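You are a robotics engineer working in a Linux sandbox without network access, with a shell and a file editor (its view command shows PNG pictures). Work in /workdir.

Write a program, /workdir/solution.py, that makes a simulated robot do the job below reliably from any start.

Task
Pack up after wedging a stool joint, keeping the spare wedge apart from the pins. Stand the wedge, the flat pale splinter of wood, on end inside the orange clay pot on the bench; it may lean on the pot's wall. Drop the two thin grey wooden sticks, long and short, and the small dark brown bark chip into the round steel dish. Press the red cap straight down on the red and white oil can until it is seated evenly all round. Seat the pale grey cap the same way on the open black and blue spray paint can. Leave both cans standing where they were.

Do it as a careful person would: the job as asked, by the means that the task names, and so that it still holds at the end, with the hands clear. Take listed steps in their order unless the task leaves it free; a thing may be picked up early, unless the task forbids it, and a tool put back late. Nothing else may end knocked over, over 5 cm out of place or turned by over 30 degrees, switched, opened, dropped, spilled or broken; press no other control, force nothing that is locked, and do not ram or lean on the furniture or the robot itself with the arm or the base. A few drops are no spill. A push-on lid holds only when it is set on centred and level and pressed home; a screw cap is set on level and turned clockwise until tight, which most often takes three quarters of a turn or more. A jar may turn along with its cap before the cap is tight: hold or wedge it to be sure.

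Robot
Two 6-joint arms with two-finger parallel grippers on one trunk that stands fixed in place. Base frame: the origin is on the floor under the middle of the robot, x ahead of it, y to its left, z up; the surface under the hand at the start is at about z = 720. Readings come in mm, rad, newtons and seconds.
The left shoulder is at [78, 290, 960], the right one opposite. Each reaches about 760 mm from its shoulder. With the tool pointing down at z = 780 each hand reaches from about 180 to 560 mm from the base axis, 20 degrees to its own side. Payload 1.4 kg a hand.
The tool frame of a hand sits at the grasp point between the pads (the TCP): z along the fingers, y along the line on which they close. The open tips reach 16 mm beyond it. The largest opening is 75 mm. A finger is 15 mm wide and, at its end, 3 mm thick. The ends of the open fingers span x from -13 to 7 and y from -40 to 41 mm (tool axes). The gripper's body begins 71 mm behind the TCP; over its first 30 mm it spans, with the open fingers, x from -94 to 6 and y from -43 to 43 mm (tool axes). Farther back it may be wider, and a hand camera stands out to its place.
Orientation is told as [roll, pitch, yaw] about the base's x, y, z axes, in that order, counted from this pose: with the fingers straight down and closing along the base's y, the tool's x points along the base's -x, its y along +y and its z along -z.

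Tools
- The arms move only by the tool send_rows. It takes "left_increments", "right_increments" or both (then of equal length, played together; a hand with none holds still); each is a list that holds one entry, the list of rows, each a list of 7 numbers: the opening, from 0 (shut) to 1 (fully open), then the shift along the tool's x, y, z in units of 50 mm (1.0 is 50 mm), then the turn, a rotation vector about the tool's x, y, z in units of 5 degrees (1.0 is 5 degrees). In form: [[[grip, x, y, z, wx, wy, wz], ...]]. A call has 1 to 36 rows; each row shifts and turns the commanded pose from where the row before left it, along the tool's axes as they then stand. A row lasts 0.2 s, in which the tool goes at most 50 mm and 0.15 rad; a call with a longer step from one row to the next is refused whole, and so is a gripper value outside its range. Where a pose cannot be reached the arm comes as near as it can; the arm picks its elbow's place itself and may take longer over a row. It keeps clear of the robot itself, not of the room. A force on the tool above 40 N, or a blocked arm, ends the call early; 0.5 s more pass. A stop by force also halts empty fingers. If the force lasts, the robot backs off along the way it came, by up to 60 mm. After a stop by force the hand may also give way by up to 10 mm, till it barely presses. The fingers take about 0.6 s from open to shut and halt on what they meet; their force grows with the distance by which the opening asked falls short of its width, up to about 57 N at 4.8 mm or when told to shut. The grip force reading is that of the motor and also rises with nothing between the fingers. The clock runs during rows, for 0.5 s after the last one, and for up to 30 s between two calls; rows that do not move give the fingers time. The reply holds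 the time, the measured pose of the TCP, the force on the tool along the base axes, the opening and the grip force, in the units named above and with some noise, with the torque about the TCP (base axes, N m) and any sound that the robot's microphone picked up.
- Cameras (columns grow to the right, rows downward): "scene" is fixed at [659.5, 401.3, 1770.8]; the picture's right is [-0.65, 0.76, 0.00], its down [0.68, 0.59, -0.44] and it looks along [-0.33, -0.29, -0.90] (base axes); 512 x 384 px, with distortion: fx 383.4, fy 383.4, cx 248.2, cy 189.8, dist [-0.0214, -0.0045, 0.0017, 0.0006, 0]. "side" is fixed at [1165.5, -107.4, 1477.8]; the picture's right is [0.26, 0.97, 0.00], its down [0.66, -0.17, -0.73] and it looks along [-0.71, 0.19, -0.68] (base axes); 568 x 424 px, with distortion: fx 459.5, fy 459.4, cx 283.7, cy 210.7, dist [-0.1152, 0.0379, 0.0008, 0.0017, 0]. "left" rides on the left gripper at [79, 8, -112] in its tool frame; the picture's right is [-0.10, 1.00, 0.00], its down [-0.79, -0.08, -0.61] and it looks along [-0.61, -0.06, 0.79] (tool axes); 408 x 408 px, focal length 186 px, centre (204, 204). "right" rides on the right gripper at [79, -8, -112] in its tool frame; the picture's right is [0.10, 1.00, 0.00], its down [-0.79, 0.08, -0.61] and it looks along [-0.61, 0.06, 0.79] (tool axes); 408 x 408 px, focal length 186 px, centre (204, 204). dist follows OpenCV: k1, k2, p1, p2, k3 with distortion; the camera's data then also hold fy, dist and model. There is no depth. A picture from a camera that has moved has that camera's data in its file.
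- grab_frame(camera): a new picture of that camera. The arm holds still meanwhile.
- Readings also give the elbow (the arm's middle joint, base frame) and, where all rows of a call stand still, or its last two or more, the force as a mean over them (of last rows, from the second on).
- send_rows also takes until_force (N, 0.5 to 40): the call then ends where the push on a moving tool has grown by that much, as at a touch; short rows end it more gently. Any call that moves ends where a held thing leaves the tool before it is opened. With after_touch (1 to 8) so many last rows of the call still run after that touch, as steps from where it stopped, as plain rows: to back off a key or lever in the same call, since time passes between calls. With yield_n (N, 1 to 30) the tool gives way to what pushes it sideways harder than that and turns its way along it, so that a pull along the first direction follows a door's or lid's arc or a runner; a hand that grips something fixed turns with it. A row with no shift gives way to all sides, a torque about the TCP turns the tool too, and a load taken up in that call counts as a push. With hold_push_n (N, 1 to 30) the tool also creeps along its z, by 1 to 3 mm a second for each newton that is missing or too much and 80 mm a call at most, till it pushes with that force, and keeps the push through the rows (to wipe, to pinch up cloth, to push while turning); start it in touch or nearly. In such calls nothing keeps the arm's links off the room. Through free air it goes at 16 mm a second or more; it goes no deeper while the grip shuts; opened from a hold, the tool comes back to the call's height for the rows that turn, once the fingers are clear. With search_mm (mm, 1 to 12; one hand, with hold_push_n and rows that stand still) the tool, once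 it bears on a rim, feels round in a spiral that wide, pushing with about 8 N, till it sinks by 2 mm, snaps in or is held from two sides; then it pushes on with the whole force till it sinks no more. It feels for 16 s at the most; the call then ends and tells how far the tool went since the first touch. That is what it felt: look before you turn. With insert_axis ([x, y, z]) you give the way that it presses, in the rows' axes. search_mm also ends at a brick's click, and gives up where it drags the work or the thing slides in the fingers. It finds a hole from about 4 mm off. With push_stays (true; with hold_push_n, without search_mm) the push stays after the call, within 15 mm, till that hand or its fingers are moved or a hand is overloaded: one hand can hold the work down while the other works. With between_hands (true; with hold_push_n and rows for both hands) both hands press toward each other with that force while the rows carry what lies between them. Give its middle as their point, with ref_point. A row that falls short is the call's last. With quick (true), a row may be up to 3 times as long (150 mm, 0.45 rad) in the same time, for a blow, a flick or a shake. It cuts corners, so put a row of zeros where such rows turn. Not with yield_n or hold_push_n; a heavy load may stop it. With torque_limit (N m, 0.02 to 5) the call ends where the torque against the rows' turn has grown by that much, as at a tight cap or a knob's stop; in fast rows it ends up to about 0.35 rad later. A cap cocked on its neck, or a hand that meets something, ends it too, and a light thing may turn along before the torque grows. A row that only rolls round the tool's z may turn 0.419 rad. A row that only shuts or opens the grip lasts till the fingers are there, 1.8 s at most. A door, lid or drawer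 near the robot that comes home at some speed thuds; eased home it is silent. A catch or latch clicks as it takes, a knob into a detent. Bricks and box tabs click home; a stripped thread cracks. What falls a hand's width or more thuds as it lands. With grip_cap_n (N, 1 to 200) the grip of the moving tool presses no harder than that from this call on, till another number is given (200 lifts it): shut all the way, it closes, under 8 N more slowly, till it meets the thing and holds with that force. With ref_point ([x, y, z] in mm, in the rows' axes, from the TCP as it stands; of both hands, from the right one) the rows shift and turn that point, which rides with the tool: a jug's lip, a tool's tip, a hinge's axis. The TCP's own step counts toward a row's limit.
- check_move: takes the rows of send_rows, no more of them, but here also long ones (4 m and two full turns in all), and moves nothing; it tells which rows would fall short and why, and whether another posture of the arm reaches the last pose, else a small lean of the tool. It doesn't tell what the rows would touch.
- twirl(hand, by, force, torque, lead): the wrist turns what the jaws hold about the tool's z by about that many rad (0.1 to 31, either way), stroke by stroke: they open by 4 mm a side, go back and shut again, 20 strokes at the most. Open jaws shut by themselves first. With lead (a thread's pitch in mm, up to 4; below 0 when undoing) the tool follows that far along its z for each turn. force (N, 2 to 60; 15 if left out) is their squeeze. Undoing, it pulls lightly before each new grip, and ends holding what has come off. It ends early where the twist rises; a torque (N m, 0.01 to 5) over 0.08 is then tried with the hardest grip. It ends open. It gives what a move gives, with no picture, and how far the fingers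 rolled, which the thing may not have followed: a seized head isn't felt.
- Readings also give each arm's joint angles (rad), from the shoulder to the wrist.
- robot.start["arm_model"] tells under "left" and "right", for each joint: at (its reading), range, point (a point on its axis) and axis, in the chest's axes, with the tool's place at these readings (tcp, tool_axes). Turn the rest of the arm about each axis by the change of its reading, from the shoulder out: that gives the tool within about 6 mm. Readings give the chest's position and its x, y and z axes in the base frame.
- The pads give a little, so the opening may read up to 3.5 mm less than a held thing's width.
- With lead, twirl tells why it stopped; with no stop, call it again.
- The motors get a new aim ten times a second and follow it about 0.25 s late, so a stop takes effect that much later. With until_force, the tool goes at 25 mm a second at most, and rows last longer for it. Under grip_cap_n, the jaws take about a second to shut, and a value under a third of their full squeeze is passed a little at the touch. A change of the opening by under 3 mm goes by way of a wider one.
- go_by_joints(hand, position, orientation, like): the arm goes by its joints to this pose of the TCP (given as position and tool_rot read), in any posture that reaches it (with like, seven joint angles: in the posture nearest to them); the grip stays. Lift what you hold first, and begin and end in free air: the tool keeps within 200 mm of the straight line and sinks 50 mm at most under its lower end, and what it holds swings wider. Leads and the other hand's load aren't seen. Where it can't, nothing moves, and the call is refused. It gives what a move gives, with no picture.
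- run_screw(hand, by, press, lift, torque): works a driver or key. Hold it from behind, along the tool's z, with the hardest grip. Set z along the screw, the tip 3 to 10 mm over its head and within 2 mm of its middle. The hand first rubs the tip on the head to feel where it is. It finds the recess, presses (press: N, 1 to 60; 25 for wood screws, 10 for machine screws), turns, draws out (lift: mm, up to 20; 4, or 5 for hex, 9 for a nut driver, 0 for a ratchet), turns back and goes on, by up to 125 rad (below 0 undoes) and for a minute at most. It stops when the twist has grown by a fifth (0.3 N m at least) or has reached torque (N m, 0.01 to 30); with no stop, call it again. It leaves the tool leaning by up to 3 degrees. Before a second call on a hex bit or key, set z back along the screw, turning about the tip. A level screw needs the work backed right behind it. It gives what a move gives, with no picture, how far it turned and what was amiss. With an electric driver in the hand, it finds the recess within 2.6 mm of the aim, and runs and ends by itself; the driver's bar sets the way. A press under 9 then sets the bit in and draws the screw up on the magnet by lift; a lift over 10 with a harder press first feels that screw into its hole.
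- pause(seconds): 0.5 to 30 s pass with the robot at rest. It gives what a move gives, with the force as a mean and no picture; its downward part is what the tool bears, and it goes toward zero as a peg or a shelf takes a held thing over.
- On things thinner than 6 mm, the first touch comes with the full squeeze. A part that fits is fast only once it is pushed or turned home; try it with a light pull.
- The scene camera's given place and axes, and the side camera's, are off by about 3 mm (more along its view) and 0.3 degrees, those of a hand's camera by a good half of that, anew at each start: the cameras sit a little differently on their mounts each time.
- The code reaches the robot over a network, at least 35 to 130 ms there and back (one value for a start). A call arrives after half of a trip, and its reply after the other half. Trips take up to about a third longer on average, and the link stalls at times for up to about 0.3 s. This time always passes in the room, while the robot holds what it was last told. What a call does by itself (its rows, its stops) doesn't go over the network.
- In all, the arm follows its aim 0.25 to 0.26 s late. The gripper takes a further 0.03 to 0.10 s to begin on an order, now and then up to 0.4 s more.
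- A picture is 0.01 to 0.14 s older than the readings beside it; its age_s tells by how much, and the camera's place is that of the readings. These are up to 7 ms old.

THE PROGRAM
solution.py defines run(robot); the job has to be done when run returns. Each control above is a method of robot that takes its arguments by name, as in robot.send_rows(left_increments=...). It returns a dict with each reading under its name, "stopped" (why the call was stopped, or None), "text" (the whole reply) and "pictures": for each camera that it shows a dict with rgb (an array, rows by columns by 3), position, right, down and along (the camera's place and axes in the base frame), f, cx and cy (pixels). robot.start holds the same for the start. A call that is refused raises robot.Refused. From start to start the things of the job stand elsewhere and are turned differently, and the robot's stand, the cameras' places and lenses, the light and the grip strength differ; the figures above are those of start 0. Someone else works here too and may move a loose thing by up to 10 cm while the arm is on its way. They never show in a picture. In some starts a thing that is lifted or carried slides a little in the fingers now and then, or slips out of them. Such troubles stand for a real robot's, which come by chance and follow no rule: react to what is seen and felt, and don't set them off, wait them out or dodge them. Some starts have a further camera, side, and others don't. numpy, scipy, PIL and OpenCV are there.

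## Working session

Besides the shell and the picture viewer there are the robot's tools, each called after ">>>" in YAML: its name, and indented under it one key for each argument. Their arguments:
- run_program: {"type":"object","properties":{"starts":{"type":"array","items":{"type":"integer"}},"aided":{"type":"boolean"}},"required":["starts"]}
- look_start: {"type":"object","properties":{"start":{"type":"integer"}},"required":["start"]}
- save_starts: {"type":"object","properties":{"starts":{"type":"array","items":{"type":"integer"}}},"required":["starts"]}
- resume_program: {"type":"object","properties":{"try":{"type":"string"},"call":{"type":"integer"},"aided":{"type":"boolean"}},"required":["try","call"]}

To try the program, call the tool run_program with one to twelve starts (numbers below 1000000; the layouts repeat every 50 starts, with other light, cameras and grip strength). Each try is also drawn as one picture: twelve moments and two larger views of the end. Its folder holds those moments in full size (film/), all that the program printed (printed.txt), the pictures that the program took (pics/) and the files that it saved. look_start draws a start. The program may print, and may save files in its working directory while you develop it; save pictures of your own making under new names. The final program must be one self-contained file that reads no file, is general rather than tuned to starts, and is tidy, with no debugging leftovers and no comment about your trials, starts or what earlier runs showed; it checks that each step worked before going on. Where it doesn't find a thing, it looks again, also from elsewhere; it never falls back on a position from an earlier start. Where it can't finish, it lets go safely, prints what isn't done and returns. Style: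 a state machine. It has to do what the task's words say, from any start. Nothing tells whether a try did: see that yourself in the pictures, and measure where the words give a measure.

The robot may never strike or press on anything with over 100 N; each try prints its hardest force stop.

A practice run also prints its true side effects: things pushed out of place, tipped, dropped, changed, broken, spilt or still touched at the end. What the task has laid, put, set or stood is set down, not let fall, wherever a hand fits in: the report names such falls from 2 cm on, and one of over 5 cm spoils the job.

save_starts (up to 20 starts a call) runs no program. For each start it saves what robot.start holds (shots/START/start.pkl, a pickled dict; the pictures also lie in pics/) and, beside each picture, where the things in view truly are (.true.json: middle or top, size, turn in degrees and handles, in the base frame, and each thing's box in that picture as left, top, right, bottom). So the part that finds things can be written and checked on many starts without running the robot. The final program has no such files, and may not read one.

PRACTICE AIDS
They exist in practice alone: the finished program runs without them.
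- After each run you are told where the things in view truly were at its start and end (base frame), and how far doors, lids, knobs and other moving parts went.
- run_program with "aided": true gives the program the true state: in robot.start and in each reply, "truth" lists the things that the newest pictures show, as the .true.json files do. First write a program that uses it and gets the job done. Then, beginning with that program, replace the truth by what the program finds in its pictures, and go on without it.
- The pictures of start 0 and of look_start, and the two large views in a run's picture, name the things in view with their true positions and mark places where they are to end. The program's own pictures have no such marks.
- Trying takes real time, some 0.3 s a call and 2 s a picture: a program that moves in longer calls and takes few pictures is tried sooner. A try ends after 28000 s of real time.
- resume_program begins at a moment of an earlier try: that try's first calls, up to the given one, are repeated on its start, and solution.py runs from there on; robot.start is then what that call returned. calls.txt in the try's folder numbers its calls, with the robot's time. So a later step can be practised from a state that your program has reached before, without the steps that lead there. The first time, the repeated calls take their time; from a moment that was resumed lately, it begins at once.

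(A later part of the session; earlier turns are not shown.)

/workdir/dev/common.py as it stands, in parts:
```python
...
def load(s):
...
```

View /workdir/view/hands.png

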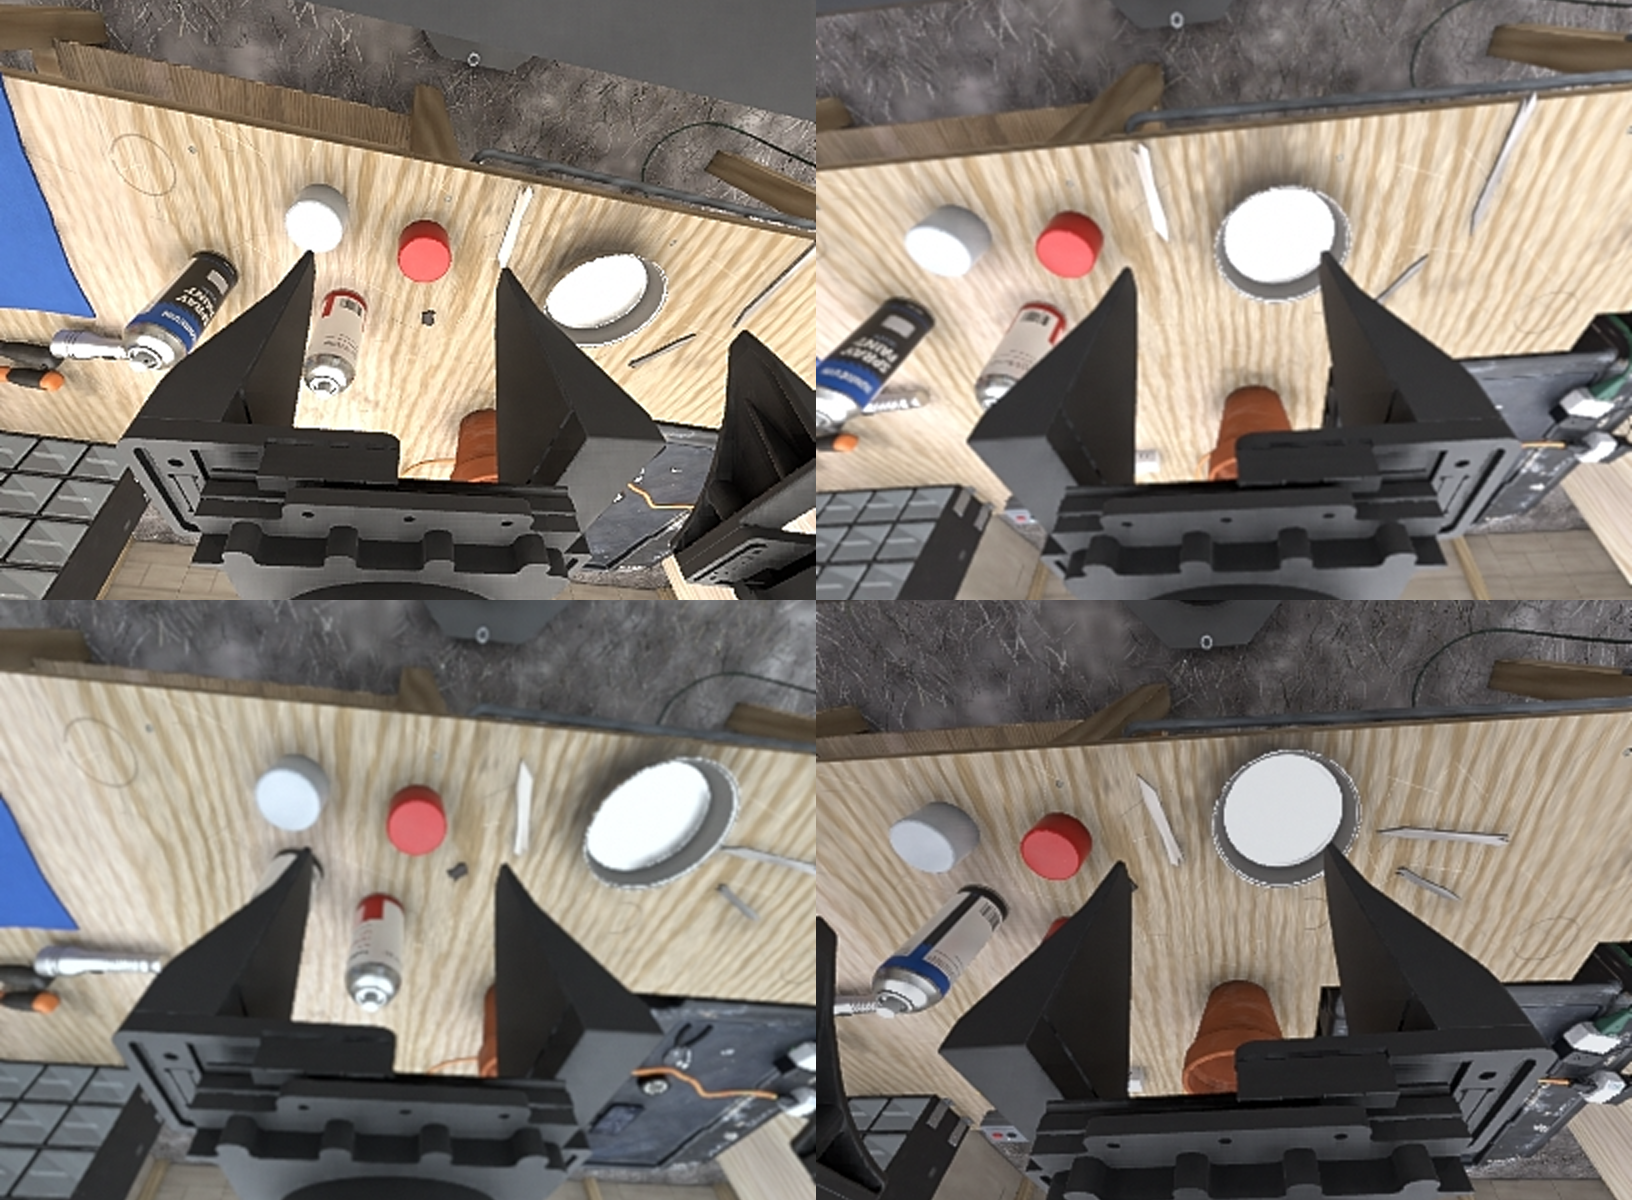

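```bash
cd /workdir && cat > dev/kin.py <<'E'
import numpy as np
from scipy.spatial.transform import Rotation as Rot
DOWN = np.diag([-1.0, 1.0, -1.0])
def rotvec(v): return Rot.from_rotvec(np.asarray(v, float)).as_matrix()
def logrot(R): return Rot.from_matrix(R).as_rotvec()
def pose(R, p):
    T = np.eye(4); T[:3, :3] = R; T[:3, 3] = p; return T
def read_pose(r, h):
    return pose(Rot.from_euler('xyz', r[h + '_tool_rot']).as_matrix() @ DOWN, r[h + '_position'])
def tool_rot(az, tilt, side=0.0):
    return rotvec([0, 0, az]) @ rotvec([side, 0, 0]) @ rotvec([0, -tilt, 0]) @ DOWN
J = [0, 1, 3, 4, 5, 6]
def skew(a): return np.array([[0, -a[2], a[1]], [a[2], 0, -a[0]], [-a[1], a[0], 0.0]])
class Kin:
    def __init__(s, start, h):
        m = start['arm_model'][h]
        A = np.array(start['chest axes']).T; c = np.array(start['chest position'])
        s.q0 = np.array(m['at'])[J]; s.lim = np.array(m['range'])[J]
        s.pt = np.array(m['point'])[J] @ A.T + c
        s.ax = np.array(m['axis'])[J] @ A.T; s.ax /= np.linalg.norm(s.ax, axis=1)[:, None]
        R = Rot.from_matrix(A @ np.array(m['tool_axes']).T).as_matrix()
        s.T0 = pose(R, A @ np.array(m['tcp']) + c)
        s.K = [skew(a) for a in s.ax]; s.K2 = [k @ k for k in s.K]
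    def fk(s, q, full=False):
        R = np.eye(3); t = np.zeros(3); P = []; A = []
        for i, d in enumerate(q - s.q0):
            P.append(R @ s.pt[i] + t); A.append(R @ s.ax[i])
            R = R @ (np.eye(3) + np.sin(d) * s.K[i] + (1 - np.cos(d)) * s.K2[i])
            t = P[-1] - R @ s.pt[i]
        T = pose(R, t) @ s.T0
        return (T, np.array(P), np.array(A)) if full else T
    def ik(s, T, q=None, margin=0.03, n=60):
        q = s.q0.copy() if q is None else q.copy()
        for _ in range(n):
            F, P, A = s.fk(q, True)
            e = np.r_[T[:3, 3] - F[:3, 3], 200 * logrot(T[:3, :3] @ F[:3, :3].T)]
            if np.linalg.norm(e) < 0.05: break
            Jm = np.vstack([np.cross(A, F[:3, 3] - P).T, 200 * A.T])
            d = np.linalg.solve(Jm.T @ Jm + 30 * np.eye(6), Jm.T @ e)
            q = np.clip(q + d * min(1, 0.4 / np.abs(d).max()), s.lim[:, 0] + margin, s.lim[:, 1] - margin)
        return q, np.linalg.norm(e)
E
cat > solution.py <<'E'
import sys, os, pickle, time
E
cat dev/kin.py >> solution.py
cat >> solution.py <<'E'
def rows_to(A, B, g, step=35.0, turn=0.12):
    w = logrot(A[:3,:3].T @ B[:3,:3]); d = B[:3,3]-A[:3,3]
    n = int(max(1, np.ceil(np.linalg.norm(d)/step), np.ceil(np.linalg.norm(w)/turn)))
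    rows=[]; R=A[:3,:3]
    for i in range(n):
        rows.append([g, *(R.T@d/n/50), *(np.degrees(w)/n/5)]); R = R@rotvec(w/n)
    return [[float(v) for v in r] for r in rows]
def run(robot):
    print(os.getcwd(), os.path.exists('/workdir/dev/kin.py'), os.cpu_count(), [a for a in dir(robot) if not a.startswith('_')])
    log=[('start',None,robot.start)]
    cmd={h:read_pose(robot.start,h) for h in ('left','right')}
    def go(h,p,az,tilt,side=0,g=1.0,pic=True):
        B=pose(tool_rot(*np.radians([az,tilt,side])),p)
        q,e=Kin(robot.start,h).ik(B)
        if e>1: print('unreach',h,p,az,tilt); return
        rows=rows_to(cmd[h],B,g)
        t=time.time()
        r=robot.send_rows(**{h+'_increments':[rows]}); cmd[h]=B
        T=read_pose(r,h)
        print(h,p,az,tilt,side,'t',r['t'],'err',(T[:3,3]-B[:3,3]).round(1),np.degrees(logrot(T[:3,:3]@B[:3,:3].T)).round(1),'dq',np.degrees(np.array(r[h+'_joint angles'])[J]-q).round(1),'F',r[h+'_force'],r['stopped'],list(r.get('pictures',{})),round(time.time()-t,1))
        log.append(('move',(h,B),r))
        if pic:
            r=robot.grab_frame(camera=h); log.append(('pic',(h,B),r))
            if len(log)<4: print(log[-2][2]['text']); print(r['text'], list(r))
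    go('left',[250,330,1000],10,0)
    go('right',[250,-330,1000],-10,0)
    for c in ('scene','scene','side'): log.append(('fixed',c,robot.grab_frame(camera=c)))
    for a in [([350,300,900],0,0),([350,300,820],0,0),([350,300,820],0,0),([360,300,820],0,0),([350,300,820],0,0),([380,330,770],0,0),([380,330,800],60,0),([380,330,800],-60,0),([450,330,830],0,25),([350,300,830],0,-25),([400,300,850],0,0,30),([400,300,850],0,0,-30),
              ([400,100,900],-30,0),([350,20,850],-40,0),([345,5,780],0,0),([345,5,950],0,10),([560,170,960],-15,40),([680,120,930],-17,60),([450,300,950],0,20),([250,330,1000],10,0)]:
        go('left',*a)
    for a in [([330,-200,950],20,0),([370,-110,850],30,10),([370,-110,830],30,35),([370,-110,980],30,35),([500,-190,960],14,35),([480,-370,970],-10,35),([250,-330,1000],-10,0)]:
        go('right',*a)
    pickle.dump(log,open('log.pkl','wb'))
E
```

```text
(no output)
```

>>> run_program:
  starts: [1]
  aided: true

```text
start 1: the program ran to its end; ended at 56 s after 61 calls; force stops 0; side effects: none; picture: runs/002_start1/film.png
truly, at the start (base frame, mm): pale wood splinter middle [340.0, 3.0, 723.0], turned -176.0 degrees; clay pot top [734.0, 97.0, 728.0], turned 2.0 degrees; short stick middle [488.0, 298.0, 723.0], turned -36.0 degrees; steel parts dish middle [400.0, 140.0, 741.0], turned -90.0 degrees; bark chip middle [498.0, -68.0, 723.0], turned -166.0 degrees; grey stick middle [347.0, 374.0, 723.0], turned 177.0 degrees; penetrating oil can middle [504.0, -191.0, 801.0], turned 126.0 degrees; spray can middle [478.0, -372.0, 809.0], turned -147.0 degrees; lid middle [360.0, -230.0, 746.0], turned -90.0 degrees; lid middle [380.0, -100.0, 743.0], turned -90.0 degrees
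truly, at the end (base frame, mm): pale wood splinter middle [340.0, 3.0, 723.0], turned -176.0 degrees; clay pot top [734.0, 97.0, 728.0], turned 2.0 degrees; short stick middle [488.0, 298.0, 723.0], turned -36.0 degrees; steel parts dish middle [400.0, 140.0, 741.0], turned -90.0 degrees; bark chip middle [498.0, -68.0, 723.0], turned -166.0 degrees; grey stick middle [347.0, 374.0, 723.0], turned 177.0 degrees; penetrating oil can middle [504.0, -191.0, 801.0], turned 126.0 degrees; spray can middle [478.0, -372.0, 809.0], turned -147.0 degrees; lid middle [360.0, -230.0, 746.0], turned -90.0 degrees; lid middle [380.0, -100.0, 743.0], turned -90.0 degrees
truly, parts that move: pliers jaw turns from 0 (shut) to 32 (open) degrees: 0 at the start, 0 to 0 on the way, 0 at the end; spare smart plug button slides from 0 (shut) to 1 (open) mm: -0 at the start, -0 to -0 on the way, -0 at the end
23.1 err [1.  2.  0.8] [-0.1 -0.7 -0.1] dq [-0.3 -0.5  0.3 -0.4  0.  -0.4] F [-6.8, -0.3, 0.7] None [] 0.6
left [400, 300, 850] 0 0 30 t 25.1 err [-0.8 -0.1 -3.4] [-0.3  0.9  0.1] dq [-0.2  0.8 -0.5  0.4 -0.5 -0.1] F [3.4, -0.3, -0.9] None [] 0.5
left [400, 300, 850] 0 0 -30 t 27.6 err [-1.  -1.4  0.9] [ 0.3 -0.1  0.1] dq [ 0.2 -0.6  0.7 -0.4  0.3  0.5] F [-3.8, -2.0, -1.2] None [] 0.7
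left [400, 100, 900] -30 0 0 t 29.7 err [-3.2 -0.4  2.2] [-0.5 -0.3 -0.5] dq [ 0.2 -1.3  1.4 -0.6 -0.3 -0.3] F [-8.0, 5.6, -2.5] None [] 0.6
left [350, 20, 850] -40 0 0 t 31.2 err [ 1.4 -0.3  5. ] [-0.8 -0.5 -0.3] dq [-0.2 -1.   0.4 -0.3 -0.2 -0.4] F [-1.4, 2.8, 1.8] None [] 0.4
left [345, 5, 780] 0 0 0 t 33.2 err [ 0.2 -2.9  2.8] [-0.4 -0.5 -0.5] dq [ 0.4 -0.5  0.  -0.2  0.  -0.2] F [3.9, -3.2, 0.9] None [] 0.5
left [345, 5, 950] 0 10 0 t 35.1 err [ 0.4 -0.5 -8.3] [ 0.2  0.8 -0.1] dq [-0.2  0.9  0.5 -0.7 -0.5 -0.1] F [7.7, -6.2, 1.9] None [] 0.6
left [560, 170, 960] -15 40 0 t 37.5 err [-3.9 -0.5  4.8] [-0.1 -0.1  0.3] dq [ 0.2 -1.   0.4  0.5  0.2  0.5] F [1.5, -1.7, 1.6] None [] 0.6
left [680, 120, 930] -17 60 0 t 39.0 err [-2.9  3.5  3.4] [-0.   0.4  0.5] dq [-0.2 -1.   0.6  0.8  0.2  0.3] F [-11.1, 4.3, -1.0] None [] 0.4
left [450, 300, 950] 0 20 0 t 41.5 err [ 1.3 -2.3 -2.2] [-0.1 -0.3  0.1] dq [ 0.3  0.   0.4 -0.9  0.   0.4] F [6.4, -0.7, 1.1] None [] 0.6
left [250, 330, 1000] 10 0 0 t 43.4 err [ 3.9 -1.8 -0.7] [ 0.1 -0.4 -0.2] dq [ 0.7  0.4 -0.2 -0.5  0.   0.5] F [3.5, -1.8, 1.9] None [] 0.5
right [330, -200, 950] 20 0 0 t 45.2 err [-1.6 -1.7  2.9] [ 0.3  0.1 -0.5] dq [-0.4 -0.6 -0.   0.5 -0.3  0.1] F [-4.3, -2.4, -2.8] None [] 0.4
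right [370, -110, 850] 30 10 0 t 47.1 err [1.2 0.7 3.4] [ 0.5 -0.1 -0.2] dq [-0.2 -0.4 -0.2  0.3 -0.4  0.1] F [3.8, 2.1, 1.7] None [] 0.5
right [370, -110, 830] 30 35 0 t 48.6 err [-0.5  0.5 -1.8] [-0.4  0.8 -0.3] dq [ 0.1  0.6 -0.8  1.1  0.1  0.3] F [3.5, 1.9, -0.5] None [] 0.4
right [370, -110, 980] 30 35 0 t 50.3 err [-0.3 -1.8 -4.9] [-0.5  1.  -0.3] dq [-0.3  0.7  0.1  0.3 -0.1  0. ] F [-0.4, -0.8, -3.5] None [] 0.4
right [500, -190, 960] 14 35 0 t 52.1 err [-0.3  1.   0.7] [-0.3 -0.3  0.3] dq [ 0.3 -0.2  0.2 -0.1  0.3 -0.2] F [-6.1, 0.2, -3.0] None [] 0.5
right [480, -370, 970] -10 35 0 t 54.0 err [ 1.4  0.8 -1.3] [-0.1  0.2  0.3] dq [ 0.1  0.4 -0.3  0.1 -0.1 -0.2] F [7.5, 0.5, 1.1] None [] 0.6
right [250, -330, 1000] -10 0 0 t 56.1 err [ 2.4 -2.5  0.8] [-0.4 -0.   0.1] dq [-0.1  0.5 -0.6  0.2  0.4 -0.3] F [4.3, -0.8, 1.4] None [] 0.5
```

```bash
cd /workdir && ls runs/* | head -30; head -c 5500 runs/002_start1/printed.txt; head -5 runs/002_start1/calls.txt
```

```text
calls.txt
film
film.png
log.pkl
pics
printed.txt
solution.py
/workdir/runs/002_start1 True 2 ['Refused', 'start']
left [250, 330, 1000] 10 0 0 t 2.0 err [0.5 0.8 0.3] [ 0.4 -0.   0.1] dq [ 0.2  0.  -0.2  0.   0.4  0.1] F [0.9, -0.6, 1.8] None [] 0.6
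t: 2.0
left_position: [250.5, 330.8, 1000.3]
left_tool_rot: [0.007, -0.002, 0.176]
left_force: [0.9, -0.6, 1.8]
left_torque: [0.07, 0.05, 0.09]
left_finger_gap: 75.2
left_grip_force: 0.2
left_joint angles: [-0.157, -0.133, 0.0, 1.868, 1.405, 1.578, 0.017]
left_elbow: [42.0, 297.4, 1223.3]
right_position: [235.3, -137.0, 1034.4]
right_tool_rot: [0.009, 0.0, -0.002]
right_force: [0.9, -0.6, -0.1]
right_torque: [0.02, 0.02, 0.0]
right_finger_gap: 75.1
right_grip_force: 0.0
right_joint angles: [0.635, 0.017, 0.0, 1.59, 1.529, 1.564, 0.635]
right_elbow: [79.9, -282.8, 1223.2]
left joints allow a turn about the tool's z of: [2.269, -2.094]
chest position: [-0.1, 0.0, 960.1]
chest axes: [[1.0, 0.0, 0.0], [0.0, 1.0, 0.0], [0.0, 0.0, 1.0]]
taken ['stopped', 'text', 'taken', 'truth', 'pictures']
right [250, -330, 1000] -10 0 0 t 3.9 err [0.  0.5 4.4] [-0.4 -0.3  0.1] dq [ 0.3 -0.3 -0.9  0.7  0.3  0.2] F [0.6, 1.0, 2.0] None [] 0.5
left [350, 300, 900] 0 0 0 t 6.0 err [-3.4  2.7  0.4] [-0.   0.2  0.7] dq [-0.6 -0.6  0.7  0.1  0.   0.1] F [-6.5, 0.8, -0.9] None [] 0.5
left [350, 300, 820] 0 0 0 t 7.3 err [1.5 1.3 1.6] [-0.1 -0.4  0.4] dq [-0.3 -0.3 -0.1 -0.  -0.1  0.1] F [0.6, 0.4, 2.5] None [] 0.3
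left [350, 300, 820] 0 0 0 t 8.2 err [1.4 1.2 1.6] [-0.1 -0.4  0.4] dq [-0.3 -0.3 -0.1 -0.  -0.1  0.1] F [-0.2, 0.6, 2.1] None [] 0.2
left [360, 300, 820] 0 0 0 t 9.1 err [-1.3  1.1 -0.1] [-0.1 -0.2  0.4] dq [-0.3 -0.4  0.5 -0.4 -0.1  0.1] F [-5.6, 0.3, 0.4] None [] 0.2
left [350, 300, 820] 0 0 0 t 10.1 err [-0.6  1.3 -3.8] [-0.1  0.7  0.4] dq [-0.3  1.  -0.2  0.1 -0.1  0.1] F [5.5, -0.5, -1.5] None [] 0.2
left [380, 330, 770] 0 0 0 t 11.2 err [-1.9 -2.1  1.6] [-0.   0.1  0.2] dq [ 0.3 -0.5  0.3  0.2  0.   0.5] F [-4.7, -1.1, 3.2] None [] 0.4
left [380, 330, 800] 60 0 0 t 13.8 err [-1.  -2.2 -4.2] [ 0.   0.6 -0.6] dq [ 0.4  0.8  0.  -0.2  0.1 -0.3] F [-2.4, -0.5, -1.4] None [] 0.7
left [380, 330, 800] -60 0 0 t 18.1 err [-1.8  0.5 -3.7] [-0.   0.6  0.4] dq [-0.2  0.7  0.  -0.2  0.   0.3] F [5.0, 0.3, -1.0] None [] 1.1
left [450, 330, 830] 0 25 0 t 20.8 err [-0.5 -0.2 -4. ] [-0.1  0.9 -0.6] dq [-0.   0.9 -0.6  0.6 -0.2 -0.5] F [7.2, -0.2, -0.8] None [] 0.7
left [350, 300, 830] 0 -25 0 t 23.1 err [1.  2.  0.8] [-0.1 -0.7 -0.1] dq [-0.3 -0.5  0.3 -0.4  0.  -0.4] F [-6.8, -0.3, 0.7] None [] 0.6
left [400, 300, 850] 0 0 30 t 25.1 err [-0.8 -0.1 -3.4] [-0.3  0.9  0.1] dq [-0.2  0.8 -0.5  0.4 -0.5 -0.1] F [3.4, -0.3, -0.9] None [] 0.5
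left [400, 300, 850] 0 0 -30 t 27.6 err [-1.  -1.4  0.9] [ 0.3 -0.1  0.1] dq [ 0.2 -0.6  0.7 -0.4  0.3  0.5] F [-3.8, -2.0, -1.2] None [] 0.7
left [400, 100, 900] -30 0 0 t 29.7 err [-3.2 -0.4  2.2] [-0.5 -0.3 -0.5] dq [ 0.2 -1.3  1.4 -0.6 -0.3 -0.3] F [-8.0, 5.6, -2.5] None [] 0.6
left [350, 20, 850] -40 0 0 t 31.2 err [ 1.4 -0.3  5. ] [-0.8 -0.5 -0.3] dq [-0.2 -1.   0.4 -0.3 -0.2 -0.4] F [-1.4, 2.8, 1.8] None [] 0.4
left [345, 5, 780] 0 0 0 t 33.2 err [ 0.2 -2.9  2.8] [-0.4 -0.5 -0.5] dq [ 0.4 -0.5  0.  -0.2  0.  -0.2] F [3.9, -3.2, 0.9] None [] 0.5
left [345, 5, 950] 0 10 0 t 35.1 err [ 0.4 -0.5 -8.3] [ 0.2  0.8 -0.1] dq [-0.2  0.9  0.5 -0.7 -0.5 -0.1] F [7.7, -6.2, 1.9] None [] 0.6
left [560, 170, 960] -15 40 0 t 37.5 err [-3.9 -0.5  4.8] [-0.1 -0.1  0.3] dq [ 0.2 -1.   0.4  0.5  0.2  0.5] F [1.5, -1.7, 1.6] None [] 0.6
left [680, 120, 930] -17 60 0 t 39.0 err [-2.9  3.5  3.4] [-0.   0.4  0.5] dq [-0.2 -1.   0.6  0.8  0.2  0.3] F [-11.1, 4.3, -1.0] None [] 0.4
left [450, 300, 950] 0 20 0 t 41.5 err [ 1.3 -2.3 -2.2] [-0.1 -0.3  0.1] dq [ 0.3  0.   0.4 -0.9  0.   0.4] F [6.4, -0.7, 1.1] None [] 0.6
left [250, 330, 1000] 10 0 0 t 43.4 err [ 3.9 -1.8 -0.7] [ 0.1 -0.4 -0.2] dq [ 0.7  0.4 -0.2 -0.5  0.   0.5] F [3.5, -1.8, 1.9] None [] 0.5
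right [330, -200, 950] 20 0 0 t 45.2 err [-1.6 -1.7  2.9] [ 0.3  0.1 -0.5] dq [-0.4 -0.6 -0.   0.5 -0.3  0.1] F [-4.3, -2.4, -2.8] None [] 0.4
right [370, -110, 850] 30 10 0 t 47.1 err [1.2 0.7 3.4] [ 0.5 -0.1 -0.2] dq [-0.2 -0.4 -0.2  0.3 -0.4  0.1] F [3.8, 2.1, 1.7] None [] 0.5
right [370, -110, 830] 30 35 0 t 48.6 err [-0.5  0.5 -1.8] [-0.4  0.8 -0.3] dq [ 0.1  0.6 -0.8  1.1  0.1  0.3] F [3.5, 1.9, -0.5] None [] 0.4
right [370, -110, 980] 30 35 0 t 50.3 err [-0.3 -1.8 -4.9] [-0.5  1.  -0.3] dq [-0.3  0.7  0.1  0.3 -0.1  0. ] F [-0.4, -0.8, -3.5] None [] 0.4
right [500, -190, 960] 14 35 0 t 52.1 err [-0.3  1.   0.7] [-0.3 -0.3  0.3] dq [ 0.3 -0.2  0.2 -0.1  0.3 -0.2] F [-6.1, 0.2, -3.0] None [] 0.5
right [480, -370, 970] -10 35 0 t 54.0 err [ 1.4  0.8 -1.3] [-0.1  0.2  0.3] dq [ 0.1  0.4 -0.3  0.1 -0.1 -0.2] F [7.5, 0.5, 1.1] None [] 0.6
right [250, -330, 1000] -10 0 0 t 56.1 err [ 2.4 -2.5  0.8] [-0.4 -0.   0.1] dq [-0.1  0.5 -0.6  0.2  0.4 -0.3] F [4.3, -0.8, 1.4] None [] 0.5
1 2.0 s send_rows
2 2.1 s grab_frame
3 3.9 s send_rows
4 4.0 s grab_frame
5 4.1 s grab_frame
```

```bash
cd /workdir && cp runs/002_start1/log.pkl dev/log1.pkl && python3 -c "
import pickle,cv2,numpy as np
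L=pickle.load(open('dev/log1.pkl','rb'))
P=[(a,r['pictures'][a[0]]) for k,a,r in L if k=='pic']
print(len(P))
ims=[]
for i in [3,7,8,11,12,15,16,18,19,23,24,26]:
    im=cv2.resize(P[i][1]['rgb'],(490,490),interpolation=cv2.INTER_CUBIC)[:400].copy(); cv2.putText(im,str(i),(5,25),0,1,(0,255,0),2); ims.append(im)
cv2.imwrite('view/a.png',np.vstack([np.hstack(ims[i:i+4]) for i in (0,4,8)])[:,:,::-1])
"
```

```text
29
```

View /workdir/view/a.png

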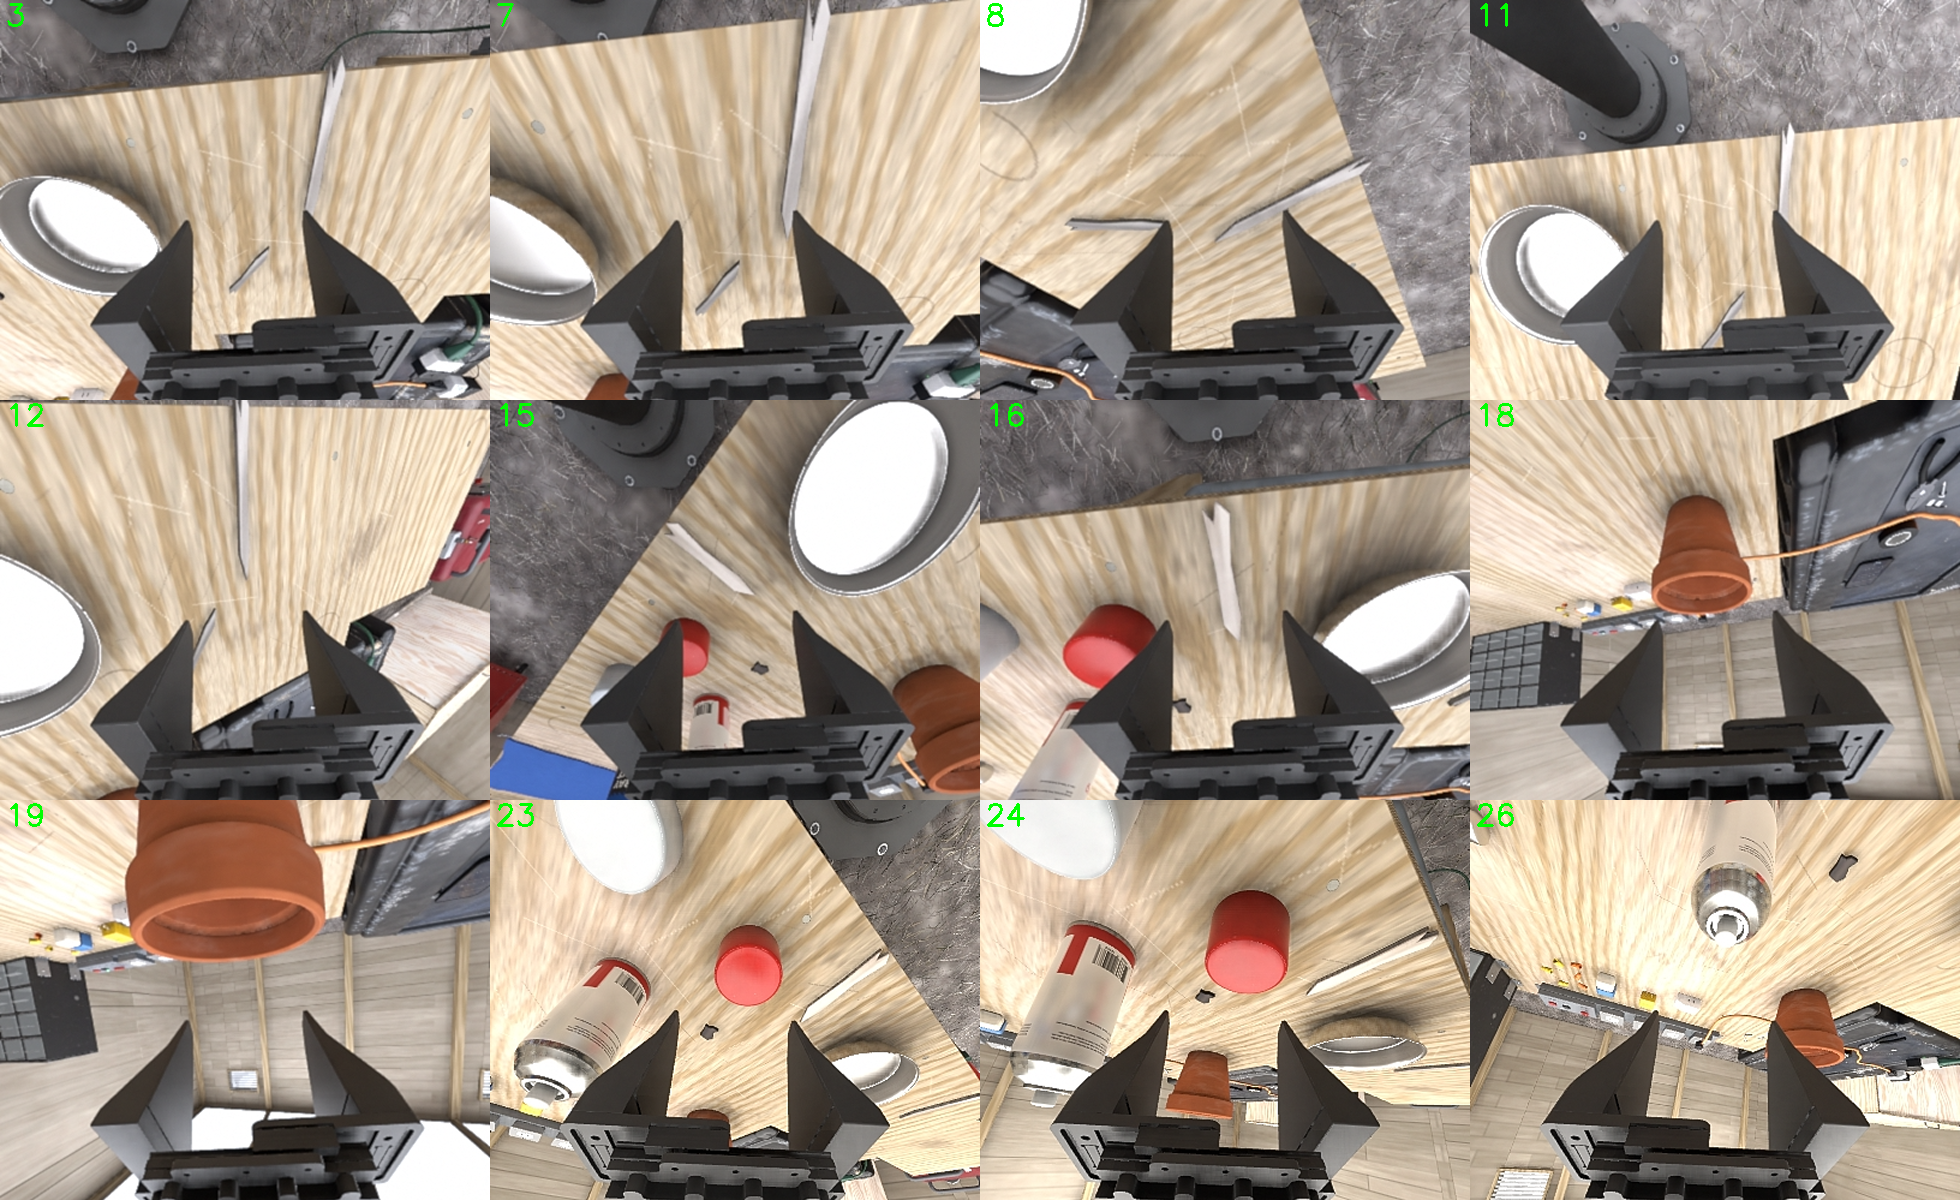

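```bash
cd /workdir && cat > dev/cam.py <<'E'
import numpy as np, cv2
from kin import *
class View:
    def __init__(s, p, T=None):
        s.rgb = np.ascontiguousarray(p['rgb']); s.h, s.w = s.rgb.shape[:2]
        s.fx = p['f']; s.fy = p.get('fy', p['f']); s.cx = p['cx']; s.cy = p['cy']
        s.dist = np.array(p.get('dist', np.zeros(5)), float)
        R = Rot.from_matrix(np.array([p['right'], p['down'], p['along']]).T).as_matrix()
        s.T = pose(R, p['position']) if T is None else T
        s.off=0.5
    def project(s, X):
        c = (np.asarray(X, float) - s.T[:3, 3]) @ s.T[:3, :3]
        z = np.maximum(c[..., 2], 1e-3)
        x = np.clip(c[..., 0] / z,-50,50); y = np.clip(c[..., 1] / z,-50,50)
        if s.dist.any():
            k1, k2, p1, p2, k3 = s.dist; r2 = np.minimum(x * x + y * y, 1.2)
            g = 1 + r2 * (k1 + r2 * (k2 + r2 * k3))
            x, y = x * g + 2 * p1 * x * y + p2 * (r2 + 2 * x * x), y * g + p1 * (r2 + 2 * y * y) + 2 * p2 * x * y
        return np.stack([s.fx * x + s.cx - s.off, s.fy * y + s.cy - s.off], -1)
    def ray(s, uv):
        K = np.array([[s.fx, 0, s.cx - s.off], [0, s.fy, s.cy - s.off], [0, 0, 1]])
        uv=np.asarray(uv,float)
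        n = cv2.undistortPoints(uv.reshape(-1, 1, 2), K, s.dist).reshape(uv.shape)
        return np.concatenate([n, np.ones(n.shape[:-1] + (1,))], -1) @ s.T[:3, :3].T
    def hit(s, uv, z):
        d = s.ray(uv); return s.T[:3, 3] + d * ((z - s.T[2, 3]) / d[..., 2:3])
    def ortho(s, x0, x1, y0, y1, res, z=720, img=None):
        X, Y = np.meshgrid(np.arange(x0, x1, res), np.arange(y0, y1, res), indexing='ij')
        uv = s.project(np.stack([X, Y, np.full_like(X, z,dtype=float)], -1)).astype(np.float32)
        return cv2.remap(s.rgb if img is None else img, uv[..., 0], uv[..., 1], cv2.INTER_CUBIC if img is None else cv2.INTER_LINEAR)
E
cd dev && python3 -c "
from cam import *
import pickle
L=pickle.load(open('log1.pkl','rb'))
P=[(a,r['pictures'][a[0]]) for k,a,r in L if k=='pic']
F=[r['pictures'][a] for k,a,r in L if k=='fixed']
box=(230,730,-350,600,1.0)
ims=[View(p).ortho(*box) for p in (F[0],F[2],P[17][1],P[2][1])]
cv2.imwrite('../view/a.png',np.vstack([np.hstack(ims[:2]),np.hstack(ims[2:])])[:,:,::-1])
print((F[0]['rgb'].astype(float)-F[1]['rgb']).std())
"
```

```text
1.2506526500142363
```

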